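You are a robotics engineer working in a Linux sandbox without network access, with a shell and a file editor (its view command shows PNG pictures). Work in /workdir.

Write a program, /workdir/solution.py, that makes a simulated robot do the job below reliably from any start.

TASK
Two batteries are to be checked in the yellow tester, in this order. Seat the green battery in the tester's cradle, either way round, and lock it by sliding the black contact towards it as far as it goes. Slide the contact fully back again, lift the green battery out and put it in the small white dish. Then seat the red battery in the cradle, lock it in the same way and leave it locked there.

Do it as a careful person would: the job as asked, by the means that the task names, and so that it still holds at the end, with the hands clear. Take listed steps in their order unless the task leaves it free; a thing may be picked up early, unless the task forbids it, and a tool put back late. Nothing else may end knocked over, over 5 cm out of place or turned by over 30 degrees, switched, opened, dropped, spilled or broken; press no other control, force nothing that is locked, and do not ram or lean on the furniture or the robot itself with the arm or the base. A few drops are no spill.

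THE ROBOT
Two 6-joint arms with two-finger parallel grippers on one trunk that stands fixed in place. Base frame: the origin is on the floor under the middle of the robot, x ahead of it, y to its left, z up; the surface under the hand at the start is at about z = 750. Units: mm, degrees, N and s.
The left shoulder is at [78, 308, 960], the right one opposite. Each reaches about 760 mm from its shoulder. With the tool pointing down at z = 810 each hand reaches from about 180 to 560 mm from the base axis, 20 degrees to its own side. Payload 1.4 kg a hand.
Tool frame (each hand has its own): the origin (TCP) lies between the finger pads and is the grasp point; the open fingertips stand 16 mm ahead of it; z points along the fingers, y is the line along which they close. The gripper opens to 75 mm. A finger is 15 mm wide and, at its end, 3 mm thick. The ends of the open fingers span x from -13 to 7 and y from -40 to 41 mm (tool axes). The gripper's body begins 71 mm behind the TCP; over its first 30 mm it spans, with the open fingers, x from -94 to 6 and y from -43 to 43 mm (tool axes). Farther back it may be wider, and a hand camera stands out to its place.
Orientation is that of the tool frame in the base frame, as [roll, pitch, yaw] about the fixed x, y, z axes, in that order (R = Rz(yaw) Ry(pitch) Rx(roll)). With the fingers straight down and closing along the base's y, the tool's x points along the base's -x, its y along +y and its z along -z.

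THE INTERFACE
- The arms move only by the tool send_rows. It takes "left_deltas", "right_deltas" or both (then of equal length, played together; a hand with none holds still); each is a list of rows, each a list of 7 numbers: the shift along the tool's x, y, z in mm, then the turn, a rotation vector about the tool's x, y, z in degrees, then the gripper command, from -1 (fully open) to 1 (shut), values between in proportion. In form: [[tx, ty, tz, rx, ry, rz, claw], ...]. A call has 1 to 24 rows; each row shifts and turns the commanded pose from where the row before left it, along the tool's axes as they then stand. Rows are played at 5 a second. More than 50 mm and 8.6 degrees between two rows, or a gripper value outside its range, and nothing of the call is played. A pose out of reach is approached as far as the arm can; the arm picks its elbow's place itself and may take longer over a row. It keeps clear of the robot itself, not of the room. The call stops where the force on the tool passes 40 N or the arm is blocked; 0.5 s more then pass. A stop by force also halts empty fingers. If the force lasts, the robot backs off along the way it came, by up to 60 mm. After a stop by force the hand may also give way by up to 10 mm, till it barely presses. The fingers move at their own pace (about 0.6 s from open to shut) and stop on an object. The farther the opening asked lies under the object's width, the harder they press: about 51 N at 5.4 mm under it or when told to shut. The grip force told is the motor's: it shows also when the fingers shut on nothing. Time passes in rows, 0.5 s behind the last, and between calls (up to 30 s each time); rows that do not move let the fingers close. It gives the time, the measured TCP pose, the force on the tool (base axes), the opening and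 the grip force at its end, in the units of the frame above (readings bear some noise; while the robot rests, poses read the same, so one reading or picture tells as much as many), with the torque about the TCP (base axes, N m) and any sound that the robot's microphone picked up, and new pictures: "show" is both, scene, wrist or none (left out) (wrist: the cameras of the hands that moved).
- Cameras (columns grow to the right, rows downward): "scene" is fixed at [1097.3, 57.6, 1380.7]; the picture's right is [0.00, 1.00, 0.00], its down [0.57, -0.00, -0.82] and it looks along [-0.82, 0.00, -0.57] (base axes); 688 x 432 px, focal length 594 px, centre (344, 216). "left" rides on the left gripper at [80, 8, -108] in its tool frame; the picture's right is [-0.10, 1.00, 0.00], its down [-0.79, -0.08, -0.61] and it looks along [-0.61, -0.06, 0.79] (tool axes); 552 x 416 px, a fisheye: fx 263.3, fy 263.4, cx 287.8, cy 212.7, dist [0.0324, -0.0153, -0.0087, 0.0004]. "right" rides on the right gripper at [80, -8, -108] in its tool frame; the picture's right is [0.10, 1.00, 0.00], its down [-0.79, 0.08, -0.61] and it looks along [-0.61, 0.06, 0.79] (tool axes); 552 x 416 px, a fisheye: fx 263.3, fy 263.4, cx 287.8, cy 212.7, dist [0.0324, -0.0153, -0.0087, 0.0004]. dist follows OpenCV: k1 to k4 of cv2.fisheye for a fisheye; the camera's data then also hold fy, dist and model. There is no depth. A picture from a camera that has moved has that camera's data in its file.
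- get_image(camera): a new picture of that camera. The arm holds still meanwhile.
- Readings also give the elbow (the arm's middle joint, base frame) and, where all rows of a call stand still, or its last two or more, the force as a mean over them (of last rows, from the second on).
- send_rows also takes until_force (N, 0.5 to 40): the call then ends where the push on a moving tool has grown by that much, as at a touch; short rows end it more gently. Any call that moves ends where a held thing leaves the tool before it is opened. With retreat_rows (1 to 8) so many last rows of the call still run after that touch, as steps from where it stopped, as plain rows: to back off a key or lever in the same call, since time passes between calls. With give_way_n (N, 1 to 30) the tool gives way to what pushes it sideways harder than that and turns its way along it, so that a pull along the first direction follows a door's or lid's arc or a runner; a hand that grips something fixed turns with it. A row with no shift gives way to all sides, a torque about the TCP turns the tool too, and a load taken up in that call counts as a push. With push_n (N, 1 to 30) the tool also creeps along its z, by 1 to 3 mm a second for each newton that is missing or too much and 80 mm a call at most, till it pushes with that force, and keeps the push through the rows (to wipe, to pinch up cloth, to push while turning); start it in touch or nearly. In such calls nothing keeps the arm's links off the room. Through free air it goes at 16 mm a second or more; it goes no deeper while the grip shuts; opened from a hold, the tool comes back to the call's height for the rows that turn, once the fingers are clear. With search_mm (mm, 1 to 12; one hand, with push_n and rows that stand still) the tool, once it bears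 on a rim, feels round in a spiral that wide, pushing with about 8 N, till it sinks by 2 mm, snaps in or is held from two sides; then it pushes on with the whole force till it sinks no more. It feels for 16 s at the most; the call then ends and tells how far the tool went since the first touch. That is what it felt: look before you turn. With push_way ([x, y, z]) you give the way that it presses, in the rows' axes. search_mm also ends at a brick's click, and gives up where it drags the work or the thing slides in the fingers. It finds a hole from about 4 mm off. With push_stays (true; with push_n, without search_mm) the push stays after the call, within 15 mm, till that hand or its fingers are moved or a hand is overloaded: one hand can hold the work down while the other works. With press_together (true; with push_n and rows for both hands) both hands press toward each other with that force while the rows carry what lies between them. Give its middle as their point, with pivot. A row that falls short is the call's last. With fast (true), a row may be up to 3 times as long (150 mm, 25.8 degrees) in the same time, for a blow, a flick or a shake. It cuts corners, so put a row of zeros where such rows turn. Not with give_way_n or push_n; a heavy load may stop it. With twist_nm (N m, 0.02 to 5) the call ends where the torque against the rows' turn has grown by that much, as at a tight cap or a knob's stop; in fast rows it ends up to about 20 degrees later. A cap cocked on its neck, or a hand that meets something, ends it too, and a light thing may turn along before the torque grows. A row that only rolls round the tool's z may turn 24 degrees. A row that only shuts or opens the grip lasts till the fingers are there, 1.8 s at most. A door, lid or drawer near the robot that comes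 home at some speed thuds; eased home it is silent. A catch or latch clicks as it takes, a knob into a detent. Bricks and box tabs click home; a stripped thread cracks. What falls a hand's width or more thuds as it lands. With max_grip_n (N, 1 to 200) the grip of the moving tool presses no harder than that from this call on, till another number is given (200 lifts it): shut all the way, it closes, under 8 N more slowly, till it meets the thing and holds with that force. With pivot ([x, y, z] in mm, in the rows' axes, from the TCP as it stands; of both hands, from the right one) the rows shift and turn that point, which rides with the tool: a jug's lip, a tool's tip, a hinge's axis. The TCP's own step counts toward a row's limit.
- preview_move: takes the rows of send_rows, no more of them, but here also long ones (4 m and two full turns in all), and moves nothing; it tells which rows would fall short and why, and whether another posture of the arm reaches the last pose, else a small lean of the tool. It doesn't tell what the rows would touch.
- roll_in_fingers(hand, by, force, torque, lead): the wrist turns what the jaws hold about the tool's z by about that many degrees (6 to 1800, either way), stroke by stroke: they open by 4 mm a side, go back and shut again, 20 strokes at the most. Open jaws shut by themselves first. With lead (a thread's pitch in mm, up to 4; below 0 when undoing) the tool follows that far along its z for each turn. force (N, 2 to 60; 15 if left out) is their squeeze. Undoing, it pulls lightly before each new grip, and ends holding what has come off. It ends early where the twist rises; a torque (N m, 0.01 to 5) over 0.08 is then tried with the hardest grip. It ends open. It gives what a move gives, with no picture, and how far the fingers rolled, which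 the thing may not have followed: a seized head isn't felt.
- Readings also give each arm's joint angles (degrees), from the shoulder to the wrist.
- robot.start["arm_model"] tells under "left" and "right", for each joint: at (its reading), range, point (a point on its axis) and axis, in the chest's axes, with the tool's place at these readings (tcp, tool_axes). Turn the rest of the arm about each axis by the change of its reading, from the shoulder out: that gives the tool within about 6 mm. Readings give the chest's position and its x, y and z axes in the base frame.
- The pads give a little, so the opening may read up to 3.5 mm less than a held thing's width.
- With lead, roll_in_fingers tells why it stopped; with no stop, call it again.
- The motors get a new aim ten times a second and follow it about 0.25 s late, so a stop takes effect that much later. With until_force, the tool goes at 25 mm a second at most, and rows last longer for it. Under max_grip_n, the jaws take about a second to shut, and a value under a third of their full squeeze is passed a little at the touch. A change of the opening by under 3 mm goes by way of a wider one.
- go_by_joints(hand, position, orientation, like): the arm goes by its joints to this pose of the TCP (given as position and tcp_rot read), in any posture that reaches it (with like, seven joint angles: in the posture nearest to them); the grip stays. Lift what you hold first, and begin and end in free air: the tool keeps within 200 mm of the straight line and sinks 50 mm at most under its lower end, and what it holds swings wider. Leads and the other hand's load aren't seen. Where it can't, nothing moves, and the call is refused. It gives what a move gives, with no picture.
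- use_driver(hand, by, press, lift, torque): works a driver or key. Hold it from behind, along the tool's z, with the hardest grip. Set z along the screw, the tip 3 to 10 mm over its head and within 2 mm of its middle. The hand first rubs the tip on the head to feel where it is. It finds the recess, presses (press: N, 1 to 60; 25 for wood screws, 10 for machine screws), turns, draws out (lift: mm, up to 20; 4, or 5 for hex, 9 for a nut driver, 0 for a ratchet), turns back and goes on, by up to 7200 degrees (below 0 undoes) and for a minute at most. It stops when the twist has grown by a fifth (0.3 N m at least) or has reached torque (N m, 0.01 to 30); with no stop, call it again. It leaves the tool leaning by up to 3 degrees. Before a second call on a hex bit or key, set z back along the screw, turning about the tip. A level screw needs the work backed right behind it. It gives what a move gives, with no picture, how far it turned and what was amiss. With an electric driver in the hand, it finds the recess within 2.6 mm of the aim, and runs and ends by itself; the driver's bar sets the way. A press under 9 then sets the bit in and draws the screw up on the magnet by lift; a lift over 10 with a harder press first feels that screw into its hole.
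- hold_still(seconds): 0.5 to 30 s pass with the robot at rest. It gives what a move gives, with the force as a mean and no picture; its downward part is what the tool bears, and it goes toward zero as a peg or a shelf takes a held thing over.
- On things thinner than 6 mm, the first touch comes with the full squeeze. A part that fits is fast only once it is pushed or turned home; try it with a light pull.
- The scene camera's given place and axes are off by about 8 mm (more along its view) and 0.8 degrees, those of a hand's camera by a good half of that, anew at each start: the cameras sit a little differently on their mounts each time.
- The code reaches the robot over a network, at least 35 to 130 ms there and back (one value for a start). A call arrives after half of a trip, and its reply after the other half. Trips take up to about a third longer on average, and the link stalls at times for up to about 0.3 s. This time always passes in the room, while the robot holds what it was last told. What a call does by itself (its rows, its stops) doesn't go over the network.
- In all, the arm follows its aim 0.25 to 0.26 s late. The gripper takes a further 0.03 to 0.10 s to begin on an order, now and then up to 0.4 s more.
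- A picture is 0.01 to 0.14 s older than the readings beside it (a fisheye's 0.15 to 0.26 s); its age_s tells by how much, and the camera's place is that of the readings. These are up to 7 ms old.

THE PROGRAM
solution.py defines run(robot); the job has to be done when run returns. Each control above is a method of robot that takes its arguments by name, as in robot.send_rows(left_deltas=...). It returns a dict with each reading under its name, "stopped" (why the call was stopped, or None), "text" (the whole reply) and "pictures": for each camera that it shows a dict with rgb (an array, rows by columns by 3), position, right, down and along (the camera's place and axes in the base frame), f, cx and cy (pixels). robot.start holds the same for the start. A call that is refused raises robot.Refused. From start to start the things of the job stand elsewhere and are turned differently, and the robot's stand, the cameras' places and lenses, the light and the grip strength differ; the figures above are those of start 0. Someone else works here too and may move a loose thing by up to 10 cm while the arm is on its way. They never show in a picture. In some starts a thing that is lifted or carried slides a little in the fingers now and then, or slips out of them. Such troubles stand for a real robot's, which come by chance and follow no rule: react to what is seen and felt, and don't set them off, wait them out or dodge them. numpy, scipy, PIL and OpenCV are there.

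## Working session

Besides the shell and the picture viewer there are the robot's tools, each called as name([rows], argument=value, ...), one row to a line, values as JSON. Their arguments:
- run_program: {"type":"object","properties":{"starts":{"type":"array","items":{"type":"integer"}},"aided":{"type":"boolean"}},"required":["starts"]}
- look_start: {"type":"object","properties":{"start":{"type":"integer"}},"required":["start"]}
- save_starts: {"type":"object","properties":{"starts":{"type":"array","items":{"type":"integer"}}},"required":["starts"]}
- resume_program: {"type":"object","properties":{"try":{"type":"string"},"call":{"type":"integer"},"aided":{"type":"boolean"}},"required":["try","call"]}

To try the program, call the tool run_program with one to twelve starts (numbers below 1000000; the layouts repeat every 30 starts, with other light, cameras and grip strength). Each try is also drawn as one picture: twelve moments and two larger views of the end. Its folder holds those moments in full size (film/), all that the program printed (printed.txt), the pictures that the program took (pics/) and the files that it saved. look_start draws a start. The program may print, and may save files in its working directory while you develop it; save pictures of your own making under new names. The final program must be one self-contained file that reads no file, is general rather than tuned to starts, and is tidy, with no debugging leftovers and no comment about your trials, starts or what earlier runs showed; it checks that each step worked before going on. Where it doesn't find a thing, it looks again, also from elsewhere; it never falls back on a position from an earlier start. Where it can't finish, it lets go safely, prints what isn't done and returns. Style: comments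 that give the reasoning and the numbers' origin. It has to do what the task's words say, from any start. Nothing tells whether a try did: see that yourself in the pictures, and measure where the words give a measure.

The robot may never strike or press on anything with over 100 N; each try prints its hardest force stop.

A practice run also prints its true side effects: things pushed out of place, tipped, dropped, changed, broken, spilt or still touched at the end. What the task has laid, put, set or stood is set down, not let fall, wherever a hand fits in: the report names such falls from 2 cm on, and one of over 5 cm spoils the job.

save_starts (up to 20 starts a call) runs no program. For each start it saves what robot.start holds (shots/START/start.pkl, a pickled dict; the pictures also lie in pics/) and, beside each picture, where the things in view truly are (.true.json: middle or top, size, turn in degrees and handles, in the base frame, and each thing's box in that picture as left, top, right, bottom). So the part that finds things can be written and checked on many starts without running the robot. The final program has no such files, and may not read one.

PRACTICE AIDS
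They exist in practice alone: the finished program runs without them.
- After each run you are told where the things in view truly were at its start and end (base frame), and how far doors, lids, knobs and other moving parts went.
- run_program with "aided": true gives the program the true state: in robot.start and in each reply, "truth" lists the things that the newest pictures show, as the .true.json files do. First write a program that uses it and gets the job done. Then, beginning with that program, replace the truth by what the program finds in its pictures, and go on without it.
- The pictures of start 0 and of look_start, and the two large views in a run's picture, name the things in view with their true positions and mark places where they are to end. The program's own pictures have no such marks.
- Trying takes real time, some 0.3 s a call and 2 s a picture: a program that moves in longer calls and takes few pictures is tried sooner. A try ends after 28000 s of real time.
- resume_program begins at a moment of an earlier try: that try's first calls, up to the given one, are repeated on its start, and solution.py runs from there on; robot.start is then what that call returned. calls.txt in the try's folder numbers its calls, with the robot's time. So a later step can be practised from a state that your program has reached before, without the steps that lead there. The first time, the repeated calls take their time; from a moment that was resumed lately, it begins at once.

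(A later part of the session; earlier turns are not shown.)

```bash
cd /workdir; d=$(ls -d runs/* | tail -1); echo $d; cut -c1-170 $d/printed.txt | head -130 | sed 's/  */ /g'
```

```text
runs/005_start0
left [-1.8 -0.1 0.1] 1.0
right [1.6 5.2 2.9] 0.890625
 1 r to [ 300 -420 900] err [ 0.1 -1.2 -0.9] rot [-0.5 0.3 0.2] F [-3.8, 1.9, -0.8] w 75.0 
 3 l to [421. -17. 874.] err [-0.5 0.1 -0.9] rot [ 0.1 0.1 -0.1] F [-8.6, 8.5, -2.5] w 75.0 
fix 4 0.95 1.0 [ 2. 10.7 -4.6] [3.3 0.5 0.3] tip in T [ 1.5 40.9 104.5] slider [(np.float64(1.0), np.float64(0.97)), (np.float64(10.0), np.float64(0.68))]
 5 l to [479. 154. 857.] err [-0.6 1.1 -0.9] rot [ 0.2 -0.1 0.3] F [3.6, -1.6, -0.9] w 38.1 
 7 l to [479. 154. 792.] err [-2.2 -1.7 -2.4] rot [-0.4 0.4 -0.3] F [-4.2, 0.5, 2.3] w 38.1 
 8 l to [479. 154. 792.] err [-0.3 1.8 1.8] rot [0.5 0. 0.5] F [0.0, 0.4, -1.8] w 38.1 
 9 l to [479. 154. 792.] err [-0.3 -1.4 -1.7] rot [-0.2 -0.1 -0.4] F [-1.7, 0.3, 1.6] w 38.1 
 10 l to [479. 154. 792.] err [2. 1.3 3.4] rot [ 0.1 -0.2 -0. ] F [-2.8, 1.0, -1.3] w 38.1 
 12 l to [479. 154. 767.] err [-1.7 -0.7 -2.2] rot [-0.1 0. -0. ] F [0.9, -0.6, 1.9] w 38.1 
 14 l to [479. 154. 755.] err [-1.4 2.6 -2.2] rot [0.3 0.4 0.2] F [-4.1, 1.8, 1.4] w 38.1 
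 15 l to [479. 154. 750.] err [-1.6 -0.3 -1.3] rot [-0.1 0.5 -0.1] F [0.0, -0.2, 3.0] w 38.1 
 16 l to [479. 154. 745.] err [-0.8 1.4 3. ] rot [0.1 0.4 0.5] F [-0.8, -0.4, 3.8] w 38.1 
 17 l to [479. 154. 740.] err [-1.7 -0.8 7.9] rot [-0.1 0.4 -0.2] F [1.3, 0.7, 6.5] w 38.1 
[476.8 153.9 749.2]
13.2 [476.7 153.7 749. ]
 22 l to [479. 154. 797.] err [1.7 1.6 0.2] rot [ 0.1 -0.2 0.3] F [3.4, -1.8, -2.8] w 13.0 
 24 l to [421. -47. 804.] err [ 0.6 -0.8 0.1] rot [-0.2 0.4 0.1] F [-9.7, 9.4, -0.2] w 13.0 
fix 25 0.94 0.88 [ 3.1 12.5 -3.7] [3.4 0.9 0.3] tip in T [ 1.7 1. 41.1] slider [(np.float64(3.5), np.float64(0.31)), (np.float64(12.8), np.float64(0.22))]
 26 l to [421. -47. 792.] err [-0.4 2.1 -2. ] rot [0.2 0.1 0.1] F [6.0, -4.9, -0.5] w 13.0 
 27 l to [421. -47. 792.] err [ 0. -1. 2.] rot [-0.1 0.1 -0. ] F [-6.8, 7.4, 0.7] w 13.0 
 28 l to [421. -47. 792.] err [ 0.4 2.8 -1.2] rot [0.2 0.1 0.3] F [8.1, -7.8, -2.1] w 13.0 
 29 l to [421. -47. 792.] err [-0.9 0.1 -1.1] rot [-0. 0.2 -0.1] F [-4.9, 4.8, 0.7] w 13.0 
fix 30 0.95 0.86 [ 3.5 12.3 -3.7] [3.3 1. 0.2] tip in T [-0.5 -0.1 26.8] slider [(np.float64(-6.6), np.float64(0.09)), (np.float64(17.4), np.float64(0.21))]
 31 l to [421. -47. 776.] err [-1.3 1.1 -1.5] rot [0.2 0.1 0.2] F [0.0, -0.5, 0.7] w 13.0 
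 32 l to [421. -47. 776.] err [0.8 0.7 0.8] rot [ 0. 0.3 -0.1] F [-7.7, 6.2, 0.5] w 13.0 
fix 33 0.93 0.83 [ 2. 10.8 -3.8] [3.5 0.9 0. ] tip in T [-0.7 -0.9 12.8] slider [(np.float64(0.3), np.float64(0.45)), (np.float64(8.5), np.float64(0.08))]
 34 l to [421. -47. 768.] err [ 0.6 -1.1 2.1] rot [-0.1 -0.1 0.1] F [4.2, -4.2, 3.7] w 13.0 
fix 35 0.93 0.81 [ 1.4 10.6 -3.7] [ 3.5 0.9 -0.1] tip in T [ 0. -1.3 6.2] slider [(np.float64(0.3), np.float64(0.5)), (np.float64(9.4), np.float64(0.47))]
 36 l to [421. -47. 763.] err [ 0.1 -0.7 6.4] rot [-0.2 -0.2 -0.1] F [-3.6, 2.4, 3.8] w 13.0 
fix 37 0.91 0.81 [ 1.4 10. -2.8] [ 3.4 1. -0.1] tip in T [ 0. -1.3 6.2] slider [(np.float64(0.3), np.float64(0.5)), (np.float64(9.4), np.float64(0.5))]
 38 l to [421. -47. 758.] err [ 0.3 -1.5 12. ] rot [-0.4 -0.4 0. ] F [4.7, -6.1, 7.4] w 13.0 
fix 39 0.92 0.81 [ 1.1 10.2 -2.7] [ 3.5 1.1 -0.1] tip in T [ 0. -1.3 6.2] slider [(np.float64(0.3), np.float64(0.5)), (np.float64(9.4), np.float64(0.5))]
fix 41 0.95 0.81 [ 1.8 11. -4.1] [3.5 1. 0. ] tip in T [ 0. -1.3 6.3] slider [(np.float64(0.3), np.float64(0.5)), (np.float64(9.4), np.float64(0.5))]
fix 43 0.95 0.82 [ 2. 11.1 -4.4] [3.7 0.8 0.1] tip in T [ 0.9 -1.8 6.4] slider [(np.float64(0.7), np.float64(0.74)), (np.float64(9.3), np.float64(0.59))]
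 44 l to [421. -47. 804.] err [ 1.6 -1.1 5.1] rot [-0.6 -0.4 -0. ] F [-5.7, 5.0, -2.1] w 24.2 
fix 45 0.91 0.9 [ 0.8 10.3 -6.2] [ 3.6 0.7 -0.1] tip in T [ 0.4 -1.8 43.3] slider [(np.float64(0.6), np.float64(0.71)), (np.float64(9.7), np.float64(0.59))]
 46 l to [421. 53. 874.] err [-0.1 1.7 -2.1] rot [ 0.4 0.1 -0.1] F [1.7, -1.6, 0.3] w 24.2 
 47 l to [300 420 900] err [-1. 0.6 -1.7] rot [-0.1 0.4 0.1] F [0.3, -1.1, -1.3] w 24.2 
 48 r to [421. -77. 874.] err [ 0.2 0.8 -0.2] rot [-0. 0.2 0.2] F [-8.3, -5.9, -2.4] w 75.0 
fix 49 0.97 1.0 [-3.9 2.3 -1.2] [ 2.2 -1.7 -1.3] tip in T [ -3.7 -27. 108.6] slider [(np.float64(0.2), np.float64(0.79)), (np.float64(16.2), np.float64(0.35))]
 50 r to [421. -88. 799.] err [-0.1 0.2 -0.7] rot [-0.1 -0.1 -0.3] F [0.2, 0.5, 2.0] w 30.4 
fix 51 0.89 0.62 [-2.7 4.2 0.5] [ 2. -0.5 -1. ] tip in T [ 1.1 -38.9 36.1] slider [(np.float64(0.5), np.float64(0.79)), (np.float64(13.8), np.float64(0.38))]
 52 r to [421. -88. 777.] err [-0.2 -0.8 -1.2] rot [-0.2 0.4 -0. ] F [-1.2, -0.7, 2.0] w 30.4 
fix 53 0.86 0.45 [-3.1 3.6 0.7] [ 2. -0.6 -1. ] tip in T [ -0.5 -42.3 12. ] slider [(np.float64(0.5), np.float64(0.88)), (np.float64(11.3), np.float64(0.44))]
14.1
fix 55 0.87 0.47 [-4.1 5.8 -1.3] [-3.5 -4.5 -3. ] tip in T [ -1.2 -40.3 8.8] slider [(np.float64(0.7), np.float64(1.0)), (np.float64(10.2), np.float64(0.14))]
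 56 r to [419.8 -82.3 772.8] err [ 0.5 -4. 3.5] rot [-1. -0.4 -0.7] F [-4.9, -1.8, 2.2] w 14.1 
fix 57 0.91 0.53 [-3.3 5.8 -2.9] [-2.5 -4. -2.2] tip in T [ 0.1 -39.3 10.7] slider [(np.float64(3.9), np.float64(0.87)), (np.float64(12.4), np.float64(0.12))]
 58 r to [419.8 -77.3 772.8] err [ 1.2 -2.5 1.6] rot [-0.5 -0.3 -0.4] F [-3.8, -3.6, 1.5] w 14.1 
fix 59 0.89 0.55 [-3.1 1.4 -2.7] [-1.8 -3.3 -1.6] tip in T [ 0.2 -37.3 10.7] slider [(np.float64(5.9), np.float64(0.93)), (np.float64(6.0), np.float64(1.0))]
 60 r to [419.8 -72.3 772.8] err [ 1.8 -2.2 1.5] rot [-0.6 -0.4 -0.7] F [-3.9, -2.3, 0.3] w 14.1 
fix 61 0.92 0.6 [-3.6 -1.1 -2.3] [-1.1 -2.8 -0.8] tip in T [ 0.1 -30. 10.7] slider [(np.float64(1.4), np.float64(0.05)), (np.float64(13.2), np.float64(1.0))]
 62 r to [419.8 -67.3 772.8] err [ 1. -2.5 1.6] rot [-0.5 -0.2 -0.5] F [-5.7, -4.9, 1.1] w 14.1 
fix 63 0.93 0.63 [-3.3 -4.8 -2.1] [-0.5 -2.3 -0.2] tip in T [ 0.2 -26.6 10.7] slider [(np.float64(1.0), np.float64(0.0)), (np.float64(16.7), np.float64(1.0))]
 64 r to [419.8 -62.3 772.8] err [ 1.6 -5.8 0.8] rot [-1. -0.4 -1. ] F [-4.6, -5.0, 0.9] w 14.1 
fix 65 0.93 0.63 [ -3.6 -10.1 -1.1] [ 0.6 -1.7 0.9] tip in T [ 0.1 -26.5 10.6] slider [(np.float64(1.0), np.float64(0.0)), (np.float64(16.7), np.float64(1.0))]
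 66 r to [419.8 -57.3 772.8] err [ 0.4 -7.4 1.4] rot [-1. -0. -0.6] F [-5.3, -4.9, 0.7] w 14.1 
fix 67 0.93 0.63 [ -2.7 -18.8 -0.8] [ 1.6 -1.5 1.7] tip in T [ 0.1 -26.5 10.6] slider [(np.float64(1.0), np.float64(0.0)), (np.float64(16.7), np.float64(1.0))]
 68 r to [419.8 -52.3 772.8] err [ 2.2 -4.6 2.5] rot [-0.6 -0.3 -0.7] F [-3.9, -4.4, 0.2] w 14.1 
no fit
no fit
fix 73 0.9 0.53 [ -3.9 -34.5 -0.4] [1.7 0. 2.7] tip in T [ 0.4 -26.3 11.9] slider [(np.float64(5.4), np.float64(0.29)), (np.float64(16.5), np.float64(0.91))]
 74 r to [421.4 -73.3 805.9] err [2. 0.9 3.2] rot [ 0.3 -0.3 -0.1] F [0.9, -0.5, -2.2] w 29.9 
fix 75 0.92 0.72 [ -4.2 -34.1 -0.8] [ 1.8 -0.2 2.7] tip in T [ 2.2 -24.9 44.6] slider [(np.float64(1.0), np.float64(0.12)), (np.float64(16.4), np.float64(0.85))]
 76 r to [421. -75. 777.] err [-0.6 -0.8 -2.2] rot [-0.1 0. -0.1] F [-0.4, -0.5, 1.0] w 29.9 
 77 r to [421. -75. 777.] err [1.4 4.3 3.9] rot [ 0.4 -0.1 0.4] F [-3.1, -3.0, 0.5] w 29.9 
 78 r to [421. -75. 777.] err [-0.1 -2.5 -2.4] rot [-0.2 -0.2 -0.3] F [6.7, 5.5, -3.1] w 29.9 
 79 r to [421. -75. 777.] err [-0.2 1.9 0.1] rot [0. 0.1 0.4] F [-0.2, -1.9, 0.2] w 29.9 
fix 80 0.87 0.55 [ -3.6 -34.9 0.1] [ 1.9 -0.3 2.6] tip in T [ 0.4 -26.9 14.1] slider [(np.float64(5.0), np.float64(0.32)), (np.float64(16.4), np.float64(0.76))]
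 82 r to [421.3 -78.9 778.1] err [1.5 2.5 0.6] rot [ 0.5 -0.5 0.2] F [4.8, 4.2, -0.4] w 13.9 
fix 83 0.92 0.66 [ -5.3 -32.3 -0.8] [1.4 0. 2.8] tip in T [ 0.1 -26.9 13.8] slider [(np.float64(4.8), np.float64(0.09)), (np.float64(16.5), np.float64(0.88))]
 84 r to [421.3 -83.9 778.1] err [-0.5 4.7 -0.1] rot [ 0.7 -0.1 0.2] F [6.9, 4.8, -1.2] w 13.9 
fix 85 0.89 0.62 [ -4.8 -31.5 -0.8] [0.9 0.1 2.9] tip in T [ 0.2 -31.4 14. ] slider [(np.float64(0.5), np.float64(0.17)), (np.float64(12.2), np.float64(0.94))]
 86 r to [421.3 -88.9 778.1] err [-1.1 0.1 -0.7] rot [-0.4 -0. 0.2] F [4.4, 3.7, -0.8] w 13.9 
fix 87 0.88 0.53 [ -3.7 -32.3 -0.2] [1.5 0.3 3. ] tip in T [ 0.3 -42.7 13.9] slider [(np.float64(0.8), np.float64(0.88)), (np.float64(6.5), np.float64(0.25))]
 88 r to [421.3 -93.9 778.1] err [0.1 3.6 0.1] rot [ 0.4 -0.3 0.3] F [1.5, 2.6, -0.4] w 13.9 
fix 89 0.88 0.54 [ -4.1 -31.4 -0.7] [0.9 0. 2.9] tip in T [ -0. -42.5 13.7] slider [(np.float64(0.7), np.float64(0.82)), (np.float64(6.4), np.float64(0.19))]
 90 r to [421.3 -98.9 778.1] err [-0.5 7.1 -0.5] rot [ 1.1 -0. 0.4] F [3.5, 4.4, -1.6] w 13.9 
fix 91 0.88 0.54 [ -3.8 -29.2 -0.6] [-0.2 -0.2 2.8] tip in T [ 0.1 -42.5 13.7] slider [(np.float64(0.7), np.float64(0.88)), (np.float64(6.3), np.float64(0.25))]
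 92 r to [ 421.3 -103.9 778.1] err [-1. 5.2 -0.5] rot [1.1 0.1 0.2] F [7.0, 6.3, -2.7] w 13.9 
fix 93 0.9 0.49 [ -4.5 -17.6 -2.2] [-6.4 -4. 0.7] tip in T [ -1.4 -40.2 12. ] slider [(np.float64(0.7), np.float64(0.94)), (np.float64(6.4), np.float64(0.29))]
 96 r to [419. -86.5 800.9] err [0.3 1. 2.3] rot [ 0. -0.2 0.3] F [-1.5, 0.4, -1.7] w 29.9 
fix 97 0.69 0.77 [ -5.3 -18. 2.1] [-4.7 -3.2 1.3] tip in T [ -2.6 -38.8 43.5] slider [(np.float64(1.4), np.float64(0.94)), (np.float64(7.2), np.float64(0.26))]
 98 r to [421. -42. 794.] err [-1. -0.3 -2.3] rot [ 0. 0.3 -0.4] F [-7.7, -5.5, 0.9] w 20.9 
 99 r to [421. -42. 794.] err [ 0.1 0.4 -0.8] rot [-0. -0. 0.3] F [1.9, -0.2, -2.3] w 20.9 
fix 100 0.95 0.9 [ -4.3 -24. 0.2] [ 1.9 -0.4 2.7] tip in T [ 1.1 -0.6 27.2] slider [(np.float64(0.4), np.float64(1.0)), (np.float64(15.8), np.float64(0.35))]
 101 r to [421. -42. 774.] err [-1.3 -0.1 0.8] rot [ 0.1 0.2 -0.2] F [0.5, 0.0, 0.0] w 20.9 
fix 102 0.95 0.8 [ -4.8 -24. -0.5] [ 2.2 -0.2 2.6] tip in T [-1.8 4.9 10.1] slider [(np.float64(0.1), np.float64(0.91)), (np.float64(12.8), np.float64(0.29))]
 103 r to [421. -42. 768.] err [1.5 2.3 2.2] rot [ 0.3 -0.4 -0. ] F [-8.7, -6.9, 1.6] w 20.9 
fix 104 0.94 0.78 [ -5.1 -23.4 -0.3] [ 2.1 -0.4 2.5] tip in T [1.1 7.9 6.4] slider [(np.float64(0.1), np.float64(0.94)), (np.float64(12.6), np.float64(0.38))]
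 105 r to [421. -42. 763.] err [2. 1.6 6.9] rot [ 0.5 -0.6 -0.1] F [1.2, 1.7, 5.5] w 20.9 
fix 106 0.94 0.78 [ -6.1 -22.1 0.1] [ 1.9 -0.5 2.7] tip in T [1.1 8. 6.3] slider [(np.float64(0.1), np.float64(0.88)), (np.float64(12.7), np.float64(0.41))]
 107 r to [421. -42. 758.] err [ 1. 2.6 11.9] rot [ 0.5 -0.8 -0. ] F [-5.5, -4.8, 6.4] w 20.9 
fix 108 0.93 0.78 [ -6. -21.7 0.6] [ 2. -0.5 2.9] tip in T [1.1 7.9 6.4] slider [(np.float64(0.2), np.float64(0.82)), (np.float64(5.0), np.float64(0.41))]
13.0
fix 111 0.95 0.84 [ -5.8 -22.5 -0.3] [ 2. -0.4 2.7] tip in T [1. 7.9 6.7] slider [(np.float64(0.1), np.float64(0.97)), (np.float64(12.7), np.float64(0.38))]
 112 r to [421. -42. 799.] err [ 0.1 -1.1 -0.9] rot [-0.1 -0.1 -0.1] F [0.4, 0.2, -1.8] w 13.0 
fix 113 0.97 0.91 [ -6.5 -21.6 -1.1] [ 2.1 -0.3 2.8] tip in T [-0.6 4.8 33.3] slider [(np.float64(0.1), np.float64(0.97)), (np.float64(4.6), np.float64(0.32))]
 114 r to [ 518. -225. 802.] err [-2.2 -0.6 -1.1] rot [-0. 0.4 -0.1] F [-11.1, -1.8, 0.8] w 13.0 
 116 r to [ 518. -225. 782.] err [-3.3 0.7 -1.9] rot [-0.1 0.5 0.2] F [6.1, 1.8, 1.2] w 13.0 
 117 r to [ 518. -225. 782.] err [-0.4 -0.3 -1. ] rot [ 0.1 0.2 -0.2] F [-11.8, -2.2, 0.0] w 13.0 
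 119 r to [ 518. -225. 762.] err [-1.5 0.8 -1.5] rot [-0.2 0.3 0.3] F [-0.6, -0.5, 1.8] w 13.0 
 120 r to [ 518. -225. 754.] err [-1.7 -0.2 3.5] rot [ 0.1 0.2 -0.2] F [0.1, 0.7, 3.8] w 13.0 
 121 r to [ 518. -225. 749.] err [-1.8 1.3 8.2] rot [-0.1 0.1 0.2] F [-1.2, 0.0, 6.0] w 13.0 
 125 r to [ 518. -225. 807.] err [2.2 1. 1.4] rot [ 0. -0. 0.1] F [7.6, 1.0, -2.9] w 24.9 
[524.1, -202.6, 825.3] [524.3, -202.6, 824.8] 147.0 146.1
 128 r to [ 408. -248. 817.] err [-0.7 -1. -1.2] rot [0. 0.1 0.3] F [4.1, 1.3, 0.0] w 37.8 
 130 r to [ 408. -248. 792.] err [-3.4 -0.6 -2.6] rot [-0.4 0.7 0.1] F [0.4, 0.2, 1.9] w 37.8 
 131 r to [ 408. -248. 792.] err [5.4 1.4 2.8] rot [ 0.4 -0.7 0. ] F [-0.4, 0.1, -3.4] w 37.8 
 132 r to [ 408. -248. 792.] err [0.8 0.7 1.4] rot [-0.1 -0.6 -0.4] F [3.7, 0.4, -1.3] w 37.8 
 133 r to [ 408. -248. 792.] err [-1.3 0.1 -2.2] rot [-0.2 0.7 0.1] F [-2.0, -0.7, 0.1] w 37.8 
 135 r to [ 408. -248. 757.] err [-3.2 2. 4.3] rot [0.8 0.7 0.4] F [3.3, 0.9, 6.4] w 37.8 
 136 r to [ 408. -248. 750.] err [-4.3 0.5 -1.9] rot [ 0.2 0.7 -0.1] F [-2.4, -0.4, 2.9] w 37.8 
 137 r to [ 408. -248. 743.] err [-4.2 0.8 5. ] rot [0.1 0.9 0.2] F [-3.5, -0.3, 5.3] w 37.8 
 142 r to [ 408. -248. 797.] err [ 0.8 -1.3 2.6] rot [-0.1 -0.3 -0.5] F [-5.2, -0.5, -1.7] w 0.0 
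 144 r to [421. -47. 804.] err [-3.2 1.2 -1.3] rot [0. 0.6 0.7] F [-7.6, -6.6, 0.2] w 0.0 
fix 145 0.98 0.94 [ -4.3 -23.9 -0.7] [ 2.1 -0.7 2.3] tip in T [-1.1 -1.1 39.1] slider [(np.float64(0.2), np.float64(0.97)), (np.float64(0.2), np.float64(1.0))]
 146 r to [421. -47. 792.] err [-2.3 -2.4 -1.5] rot [-0.3 0.2 0.1] F [1.1, 0.0, 1.3] w 0.0 
 147 r to [421. -47. 792.] err [-0.8 1.4 -0.4] rot [-0.1 0.2 0.1] F [-4.9, -3.5, 1.1] w 0.0 
 148 r to [421. -47. 792.] err [ 0.3 -1.1 -0.9] rot [ 0.1 -0.2 0.2] F [5.2, 3.5, -0.6] w 0.0 
 149 r to [421. -47. 792.] err [-1.2 2.6 1.4] rot [ 0.2 0.1 -0.1] F [-3.2, -2.7, 0.9] w 0.0 
fix 150 0.98 0.94 [ -4.4 -24. -0.6] [ 2. -0.5 2.5] tip in T [-1.2 2.6 29.5] slider [(np.float64(0.1), np.float64(0.97)), (np.float64(0.1), np.float64(1.0))]
 151 r to [421. -47. 768.] err [ 0.2 0.1 -2.9] rot [ 0. -0. 0.2] F [-0.1, 0.8, 2.2] w 0.0 
fix 152 1.0 0.86 [ -5.8 -22.2 0.1] [ 2.1 -0.3 2.8] tip in T [-1.3 2. 1.8] slider [(np.float64(0.2), np.float64(0.97)), (np.float64(14.6), np.float64(0.59))]
 153 r to [421. -47. 760.] err [-1. 1.7 5.5] rot [0. 0.1 0. ] F [-1.2, -0.6, 4.8] w 0.0 
fix 154 1.0 0.86 [ -6. -21.9 0.3] [ 2.2 -0.3 2.9] tip in T [-1.2 2. 1.8] slider [(np.float64(0.2), np.float64(0.91)), (np.float64(14.6), np.float64(0.59))]
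fix 157 0.96 0.8 [ -4.6 -23. -0.4] [ 1.9 -0.7 2.7] tip in T [0.1 1.9 1.9] slider [(np.float64(0.2), np.float64(0.94)), (np.float64(14.6), np.float64(0.54))]
 158 r to [421. -47. 804.] err [-1.9 -0.7 -6.1] rot [-0.3 0.2 0.1] F [-0.5, 0.7, -3.9] w 10.3 
```

```bash
cd /workdir; ls -la . src dev runs; cat src/a_head.py src/b_vision.py
```

```text
.:
total 68
drwxr-xr-x  8 agent agent  4096 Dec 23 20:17 .
drwxr-xr-x 22 root  root   4096 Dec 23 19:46 ..
drwxr-xr-x  2 agent agent  4096 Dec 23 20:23 dev
drwxr-xr-x  2 agent agent  4096 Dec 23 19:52 pics
drwxr-xr-x  5 agent agent  4096 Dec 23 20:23 runs
drwxr-xr-x 42 agent agent  4096 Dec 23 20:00 shots
-rw-r--r--  1 agent agent 32761 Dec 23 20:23 solution.py
drwxr-xr-x  2 agent agent  4096 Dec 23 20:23 src
drwxr-xr-x  3 agent agent  4096 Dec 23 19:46 start0
-rw-r--r--  1 agent agent   788 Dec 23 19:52 tab.py

dev:
total 88
drwxr-xr-x 2 agent agent 4096 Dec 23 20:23 .
drwxr-xr-x 8 agent agent 4096 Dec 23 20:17 ..
-rw-r--r-- 1 agent agent  766 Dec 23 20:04 a1.py
-rw-r--r-- 1 agent agent  813 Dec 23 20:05 a2.py
-rw-r--r-- 1 agent agent 1199 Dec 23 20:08 a3.py
-rw-r--r-- 1 agent agent 1186 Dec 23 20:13 a4.py
-rw-r--r-- 1 agent agent 3097 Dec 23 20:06 ba.py
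-rw-r--r-- 1 agent agent 1450 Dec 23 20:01 common.py
-rw-r--r-- 1 agent agent 1363 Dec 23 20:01 e1.py
-rw-r--r-- 1 agent agent  751 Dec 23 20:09 e2.py
-rw-r--r-- 1 agent agent 3806 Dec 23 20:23 e3.py
-rw-r--r-- 1 agent agent 1036 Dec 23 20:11 fing.py
-rw-r--r-- 1 agent agent 2798 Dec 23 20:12 fing2.py
-rw-r--r-- 1 agent agent 2878 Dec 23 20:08 fit0.py
-rw-r--r-- 1 agent agent 1674 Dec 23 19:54 kin.py
-rw-r--r-- 1 agent agent  910 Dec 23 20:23 log.py
-rw-r--r-- 1 agent agent  309 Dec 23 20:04 mont.py
-rw-r--r-- 1 agent agent  392 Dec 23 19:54 reach.py
-rw-r--r-- 1 agent agent  944 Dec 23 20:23 t_mount.py
-rw-r--r-- 1 agent agent 1260 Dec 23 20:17 t_scene.py
-rw-r--r-- 1 agent agent  829 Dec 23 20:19 tv.py
-rw-r--r-- 1 agent agent 1721 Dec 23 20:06 vis0.py

runs:
total 20
drwxr-xr-x 5 agent agent 4096 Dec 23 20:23 .
drwxr-xr-x 8 agent agent 4096 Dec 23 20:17 ..
drwxr-xr-x 4 agent agent 4096 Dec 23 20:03 003_start0
drwxr-xr-x 4 agent agent 4096 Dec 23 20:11 004_start0
drwxr-xr-x 4 agent agent 4096 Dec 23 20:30 005_start0

src:
total 40
drwxr-xr-x 2 agent agent  4096 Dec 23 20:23 .
drwxr-xr-x 8 agent agent  4096 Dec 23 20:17 ..
-rw-r--r-- 1 agent agent  2775 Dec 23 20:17 a_head.py
-rw-r--r-- 1 agent agent 15408 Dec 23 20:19 b_vision.py
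-rw-r--r-- 1 agent agent  9862 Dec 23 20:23 c_arm.py
"""Check two batteries in the yellow tester.

The scene camera finds the things roughly. The arms' readings are off by millimetres and
degrees, so everything fine is done with the hand cameras: each is calibrated against its own
fingers, and the tester, whose shape is known, tells where the hand truly is. Heights are
settled by a light touch. Every step is checked in a picture before the next one begins.

Units are mm and degrees (joint angles: radians). A pose is a pair (position, rotation matrix).
"""
from collections import namedtuple

import cv2
import numpy as np
from scipy.ndimage import gaussian_filter, map_coordinates
from scipy.optimize import least_squares
from scipy.spatial.transform import Rotation

X, Y, Z = np.eye(3)
BENCH_Z = 750.0

# Tester, in its own frame: the origin is the middle of the cradle's floor, y runs from the
# sliding contact to the fixed one, z is up. Sizes are measured from close pictures.
SLAB = np.array([[-21, -60.5, -14.5], [49, 54.5, 0]])
SLAB_BEVEL = 3.3
DISPLAY = np.array([[24.6, -1.9, 0], [41.3, -1.9, 0], [41.3, 43.9, 0], [24.6, 43.9, 0]])
SLIDER = np.array([[-7.2, -43.6, 0], [7.2, -33.9, 21.6]])
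DECK_Z = BENCH_Z + 14
RAIL_HEIGHT = 3.5
CRADLE_LENGTH = 64.0

# AA cell: x runs from its middle towards the silver cap; the coloured sleeve covers the rest.
CELL_RADIUS = 7.25
CELL_LENGTH = 50.5
SLEEVE = (-24.8, 15.0)

DISH_SIDE = 75.0
DISH_HEIGHT = 14.0
DISH_CORNER = 9.0

# The fingertips stand this far ahead of the TCP and are 13 mm wide.
TIP_AHEAD = 16.0
TIP_HALF_WIDTH = 6.5
FULL_OPENING = 75.0
# A finger's outline as its camera sees it (tool axes, y counted from the pad), fitted to
# pictures at several openings: down the back, across the tip and up the pad's far edge.
FINGER = np.array([[7.1, 20.2, -42], [6.7, 7.4, -10.5], [6.6, 2.65, 16.8],
                   [5.4, 0.35, 17.8], [-6.4, -0.1, 15.7], [-34.7, 1.1, -17]])


class Trouble(Exception):
    """A step could not be done."""


def unit(v):
    return v / np.linalg.norm(v, axis=-1, keepdims=True)


def turn(rotvec):
    """Rotation matrix of a rotation vector in degrees."""
    return Rotation.from_rotvec(rotvec, degrees=True).as_matrix()


def rotvec_of(rot):
    return Rotation.from_matrix(rot).as_rotvec(degrees=True)


def heading(v):
    return np.degrees(np.arctan2(v[1], v[0]))


def wrap(angle, period=360.0):
    return (angle + period / 2) % period - period / 2


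def tool_rotation(yaw, pitch=0.0, roll=0.0):
    """Fingers down, with the camera's side towards yaw.

    Pitch leans the hand to the camera's side, about the line along which the fingers close;
    roll leans it about the axis of a battery that lies between the fingers.
    """
    return turn(yaw * Z) @ turn(roll * X) @ turn(pitch * Y) @ np.diag([1.0, -1.0, -1.0])


# ---------------------------------------------------------------- pictures

class View:
    """A picture with its camera's pose, and what the robot's own hand hides in it."""

    def __init__(self, picture, pose=None):
        self.rgb = gaussian_filter(picture["rgb"].astype(np.float32), (0.6, 0.6, 0))
        if pose is None:
            axes = np.column_stack([picture["right"], picture["down"], picture["along"]])
            pose = np.array(picture["position"], float), Rotation.from_matrix(axes).as_matrix()
        self.eye, self.rot = pose
        self.focal = np.array([picture["f"], picture.get("fy", picture["f"])])
        self.centre = np.array([picture["cx"], picture["cy"]])
        self.fisheye = picture.get("dist")
        self.clear = np.ones(self.rgb.shape[:2], np.uint8)

    def project(self, points):
        local = (np.asarray(points, float) - self.eye) @ self.rot
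        if self.fisheye is None:
            flat = local[..., :2] / np.maximum(local[..., 2:], 1.0)
        else:
            radius = np.maximum(np.linalg.norm(local[..., :2], axis=-1, keepdims=True), 1e-9)
            angle = np.minimum(np.arctan2(radius, local[..., 2:]), 1.5)
            bent = angle * np.polyval([*self.fisheye[::-1], 1], angle ** 2)
            flat = local[..., :2] * bent / radius
        return flat * self.focal + self.centre

    def hide(self, points):
        """Mark the convex hull of these points, and 2 px around it, as hidden."""
        hull = cv2.convexHull(np.round(self.project(points)).astype(np.int32))
        cv2.fillConvexPoly(self.clear, hull, 0)
        cv2.polylines(self.clear, [hull], True, 0, 5)

    def shows(self, pixels):
        return sample(self.clear, pixels, order=0) > 0

    def colours(self, points):
        """The colours seen at those of the points that are not hidden."""
        pixels = self.project(points)
        pixels = pixels[self.shows(pixels)]
        return np.column_stack([sample(self.rgb[..., k], pixels) for k in range(3)])


def sample(image, pixels, order=1):
    return map_coordinates(image, [pixels[..., 1], pixels[..., 0]], order=order)


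def yellowness(rgb):
    return np.minimum(rgb[..., 0], rgb[..., 1]) - rgb[..., 2]


def whiteness(rgb):
    """High on the dish. Glare makes the bench as bright, but leaves it bluish."""
    return 0.5 * rgb.min(axis=-1) - np.ptp(rgb, axis=-1) + np.minimum(rgb[..., 0] - rgb[..., 2], 0) / 2


def darkness(rgb):
    return 255 - rgb.max(axis=-1)


def tint(rgb, colour):
    """About 100 on a sleeve of this colour, 0 on bench, tester, dish and fingers.

    Ratios are used because the hand shades the battery and the light differs.
    """
    r, g, b = np.moveaxis(rgb, -1, 0)
    if colour == "green":
        lead = (g - np.maximum(r, b)) / (g + 20) - 0.03
    else:
        lead = (r - np.maximum(g, b) - np.maximum(g - b, 0)) / (r + 20) - 0.05
    return 100 * np.clip(lead / 0.3, 0, 1)


# ---------------------------------------------------------------- fitting outlines

# Points on a thing's outline (its own frame) with their tangents, the direction in which the
# picture's value falls, and how each point moves with the thing's one free measure.
Outline = namedtuple("Outline", "points tangents outward free")
Fit = namedtuple("Fit", "position rot measure support seen")


def join(parts):
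    return Outline(*(np.vstack(column) for column in zip(*parts)))


def line(start, end, count, outward, trim=0.0, free=0.0):
    tangent = unit(np.subtract(end, start))
    points = np.linspace(start + trim * tangent, end - trim * tangent, count)
    return Outline(points, *(np.broadcast_to(v, points.shape) for v in (tangent, outward, free)))


def box_outline(box, bevel, eye, counts, trim, sign=1.0, free=0.0):
    """Silhouette of a bevelled box: the edges between a face that is seen and one that is not."""
    low, high = box[0] + bevel, box[1] - bevel
    parts = []
    for axis, count in enumerate(counts):
        i, j = (axis + 1) % 3, (axis + 2) % 3
        for side_i, side_j in ((-1, -1), (-1, 1), (1, -1), (1, 1)):
            side = side_i * np.eye(3)[i] + side_j * np.eye(3)[j]
            start, end = np.where(side > 0, high, low), np.where(side < 0, low, high)
            facing = side * (eye - start) > 0
            if facing[i] != facing[j]:
                normal = unit(np.cross(end - start, start - eye))
                normal *= np.sign(normal @ side)
                parts.append(line(start + bevel * normal, end + bevel * normal, count,
                                  sign * normal, trim, free))
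    return join(parts)


def slab_outline(eye, _):
    return box_outline(SLAB, SLAB_BEVEL, eye, (18, 28), 3)


def deck_outline(eye, _):
    """Slab and display: the part of the tester that does not move."""
    parts = [slab_outline(eye, _)]
    for start, end, count in zip(DISPLAY, np.roll(DISPLAY, -1, axis=0), (6, 12, 6, 12)):
        parts.append(line(start, end, count, unit(np.cross(Z, end - start)), 2))
    return join(parts)


def slider_outline(eye, travel):
    return box_outline(SLIDER + travel * Y, 0.6, eye, (8, 4, 5), 1.5, free=Y)


def finger_outline(opening):
    parts = []
    for side in (-1, 1):
        corners = (FINGER + opening / 2 * Y) * [1, side, 1]
        outwards = (side * Y, side * Y, X, -side * Y, -side * Y)
        for start, end, count, outward in zip(corners, corners[1:], (6, 10, 2, 4, 10), outwards):
            trim = np.linalg.norm(end - start) * (0.4 if count == 2 else 0.15)
            parts.append(line(start, end, count, outward, trim))
    return join(parts)


def sleeve_outline(eye, thinning):
    """The sleeve's two flanks and the visible halves of its rims.

    The glossy flanks mirror their surroundings, so they look thinner than they are by a free
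    amount.
    """
    up = unit(eye * [0, 1, 1])
    across = np.cross(X, up)
    parts = []
    for side in (-across, across):
        flank = (CELL_RADIUS - thinning) * side
        parts.append(line(SLEEVE[0] * X + flank, SLEEVE[1] * X + flank, 14, side, 2, -side))
    angle = np.radians(np.linspace(-50, 50, 9))[:, None]
    radial = np.cos(angle) * up + np.sin(angle) * across
    for end in SLEEVE:
        parts.append(Outline(end * X + CELL_RADIUS * radial, np.cross(X, radial),
                             np.tile(np.sign(end) * X, (9, 1)), np.zeros((9, 3))))
    return join(parts)


def dish_outline(eye, _):
    """The straight parts of the rim; the origin is the middle of the rim."""
    half = DISH_SIDE / 2
    return join([line(half * (out - np.cross(Z, out)), half * (out + np.cross(Z, out)), 14, out,
                      DISH_CORNER + 2) for out in (X, Y, -X, -Y)])


def find_edges(view, image, outline, position, rot, reach, contrast):
    """Look across the projected outline for the steepest fall within reach pixels.

    Gives the edges' pixels, the directions of search, which edges were found and which of the
    outline's points are in sight at all.
    """
    def pixels(shift):
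        return view.project((outline.points + shift) @ rot.T + position)

    at = pixels(0)
    along = unit(pixels(0.1 * outline.tangents) - at)
    across = along[:, ::-1] * [1, -1]
    across *= np.sign(np.sum(across * (pixels(0.1 * outline.outward) - at), axis=1))[:, None]
    steps = np.arange(-reach - 2, reach + 2.01, 0.5)
    track = at[:, None] + steps[:, None] * across[:, None]
    profile = np.mean([sample(image, track + k * along[:, None]) for k in (-1, 0, 1)], axis=0)
    clear = view.shows(track)
    fall = (profile[:, :-6] - profile[:, 6:]) * (clear[:, :-6] & clear[:, 6:])
    steps = steps[3:-3]
    # Of two like edges the nearer one is preferred.
    best = np.argmax((fall * (1 - 0.4 * np.abs(steps) / reach))[:, 1:-1], axis=1) + 1
    before, peak, after = (fall[np.arange(len(fall)), best + k] for k in (-1, 0, 1))
    vertex = 0.5 * (before - after) / np.minimum(before - 2 * peak + after, -1e-6)
    offset = steps[best] + 0.5 * np.clip(vertex, -2, 2)
    seen = view.shows(at)
    return at + offset[:, None] * across, across, seen & (peak > contrast), seen


def fit_outline(view, image, shape, pose, sigma, reaches, contrast, measure=0.0):
    """Move a shape from a guessed pose onto the picture's edges, searching ever less widely.

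    sigma is the guess's uncertainty: shifts along and turns about the shape's own axes, then
    its free measure. The result's support is the share of the outline in sight that lies
    within a pixel of an edge.
    """
    sigma = np.maximum(sigma, 1e-3)

    def placed(state):
        change = state * sigma
        return pose[0] + pose[1] @ change[:3], pose[1] @ turn(change[3:6]), measure + change[6]

    state = np.zeros(7)
    for reach in reaches:
        position, rot, size = placed(state)
        outline = shape((view.eye - position) @ rot, size)
        edges, across, found, seen = find_edges(view, image, outline, position, rot, reach, contrast)
        noise = max(0.4, reach / 6)

        def misses(trial):
            new_position, new_rot, new_size = placed(trial)
            points = (outline.points + (new_size - size) * outline.free) @ new_rot.T + new_position
            return np.sum((view.project(points) - edges) * across, axis=1)[found]

        def cost(trial):
            # Cauchy's loss on the edges, so that wrong ones hardly pull; the guess is Gaussian.
            miss = misses(trial) / noise
            return np.concatenate([np.sign(miss) * np.sqrt(np.log1p(miss ** 2)), trial])

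        state = least_squares(cost, state, x_scale=1 / np.maximum(sigma, 1), max_nfev=20).x
    support = np.sum(np.abs(misses(state)) < 1.0) / max(seen.sum(), 1)
    return Fit(*placed(state), support, seen.mean())


# ---------------------------------------------------------------- finding things on the bench

class TopView:
    """A picture redrawn as a plan of the bench at one height, as far as the arms can reach."""

    CORNER = np.array([170.0, -600.0])
    EXTENT = (560, 1200)

    def __init__(self, view, height, scale):
        self.view, self.height, self.scale = view, height, scale
        rows, columns = np.indices([int(size / scale) for size in self.EXTENT])
        pixels = view.project(self.place(np.stack([columns, rows], axis=-1))).astype(np.float32)
        self.rgb = cv2.remap(view.rgb, pixels, None, cv2.INTER_LINEAR)
        self.clear = cv2.remap(view.clear, pixels, None, cv2.INTER_NEAREST) > 0

    def place(self, cells):
        flat = self.CORNER + np.asarray(cells)[..., ::-1] * self.scale
        return np.concatenate([flat, np.full(flat.shape[:-1] + (1,), self.height)], axis=-1)

    def disc(self, diameter):
        size = int(diameter / self.scale) | 1
        return cv2.getStructuringElement(cv2.MORPH_ELLIPSE, (size, size))

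    def patches(self, mask, gap):
        """Each patch, with gaps closed, as its mask, middle, heading, length and width."""
        mask = cv2.morphologyEx((mask & self.clear).astype(np.uint8), cv2.MORPH_CLOSE, self.disc(gap))
        for contour in cv2.findContours(mask, cv2.RETR_EXTERNAL, cv2.CHAIN_APPROX_SIMPLE)[0]:
            if cv2.contourArea(contour) * self.scale ** 2 < 80:
                continue
            corners = self.place(cv2.boxPoints(cv2.minAreaRect(contour)))
            short, long = sorted(np.diff(corners[:3], axis=0), key=np.linalg.norm)
            patch = cv2.drawContours(np.zeros_like(mask), [contour], 0, 1, -1)
            yield patch, corners.mean(axis=0), heading(long), np.linalg.norm(long), np.linalg.norm(short)


def fit_tester(view, pose, rough):
    """The tester's pose from a guess that is good to some millimetres, or a rough one."""
    image = yellowness(view.rgb)
    if rough:
        pose = fit_outline(view, image, slab_outline, pose, [15, 15, 10, 3, 3, 5, 0],
                           (20, 14, 8), 30)[:2]
    fit = fit_outline(view, image, deck_outline, pose, [10, 10, 10, 4, 4, 4, 0], (8, 4, 2, 2), 30)
    return fit if fit.support > 0.6 and fit.seen > 0.3 else None


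def find_tester(view):
    """The yellow slab of the right size; its display tells which way round it stands."""
    top = TopView(view, DECK_Z - 3, 1.5)
    yellow = yellowness(top.rgb) > 0.25 * top.rgb.max(axis=-1) + 10
    fits = []
    for _, middle, yaw, length, width in top.patches(yellow, 6):
        if 80 < length < 160 and 45 < width < 110:
            for rot in (turn((yaw - 90) * Z), turn((yaw + 90) * Z)):
                origin = middle + 3 * Z - rot @ (SLAB.mean(axis=0) * [1, 1, 0])
                fit = fit_tester(view, (origin, rot), rough=True)
                if fit:
                    inside = (DISPLAY + DISPLAY.mean(axis=0)) / 2
                    display = view.colours(inside @ fit.rot.T + fit.position)
                    if len(display) and np.median(yellowness(display) / display.max(axis=1)) < 0.3:
                        fits.append(fit)
    return max(fits, key=lambda fit: fit.support, default=None)


def find_battery(view, colour, height, near=None):
    """A sleeve-sized patch of this colour that lies free, as its middle and heading.

    Knobs and caps of the same colours sit on dark things, and the bins are far larger.
    """
    top = TopView(view, height, 1.5)
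    strength = tint(top.rgb, colour)
    r, g, b = np.moveaxis(top.rgb, -1, 0)
    ground = (b > 1.25 * r + 8) | (top.rgb.min(axis=-1) > 100) | (yellowness(top.rgb) > 0.3 * r + 10)
    found = []
    for patch, middle, yaw, length, width in top.patches(strength > 22, 16):
        ring = cv2.dilate(patch, top.disc(44)) > cv2.dilate(patch, top.disc(14))
        ring &= top.clear
        if 22 < length < 65 and 4 < width < 30 and length > 1.3 * width and ring.any():
            score = ground[ring].mean() - abs(length - 42) / 100
            if score > 0.55:
                distance = 0 if near is None else np.linalg.norm((middle - near)[:2])
                found.append((score - distance / 1000, middle, yaw))
    return max(found, key=lambda item: item[0])[1:] if found else None


def find_dish(view):
    """The square of the dish's size that is whiter than the bench on all four sides."""
    top = TopView(view, BENCH_Z + 10, 2.0)
    white = whiteness(top.rgb)
    clear = top.clear.astype(np.float32)
    offsets = np.stack(np.mgrid[-34:35, -34:35], axis=-1) * top.scale

    def mean_over(region):
        kernel = (region / region.sum()).astype(np.float32)
        share = cv2.filter2D(clear, -1, kernel)
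        return np.where(share > 0.3, cv2.filter2D(white * clear, -1, kernel) / (share + 1e-6), np.nan)

    # A dish is 14 mm deep, so a slanting view smears its outline by some 6 mm either way.
    best = 20, None
    for yaw in np.arange(0, 90, 7.5):
        contrasts = []
        for side in range(4):
            out, along = np.moveaxis(offsets @ turn((yaw + 90 * side) * Z)[:2, :2], -1, 0)
            band = np.abs(along) < 30
            contrasts.append(mean_over(band & (out > 22) & (out < 37))
                             - mean_over(band & (out > 40) & (out < 50)))
        score = np.nan_to_num(0.7 * np.min(contrasts, axis=0) + 0.3 * np.mean(contrasts, axis=0))
        score[np.nan_to_num(np.min(contrasts, axis=0)) < 12] = 0
        row, column = np.unravel_index(score.argmax(), score.shape)
        if score[row, column] > best[0]:
            best = score[row, column], (top.place([column, row]) + 4 * Z, turn(yaw * Z))
    find_dish.score = best[0]
    return best[1]
```

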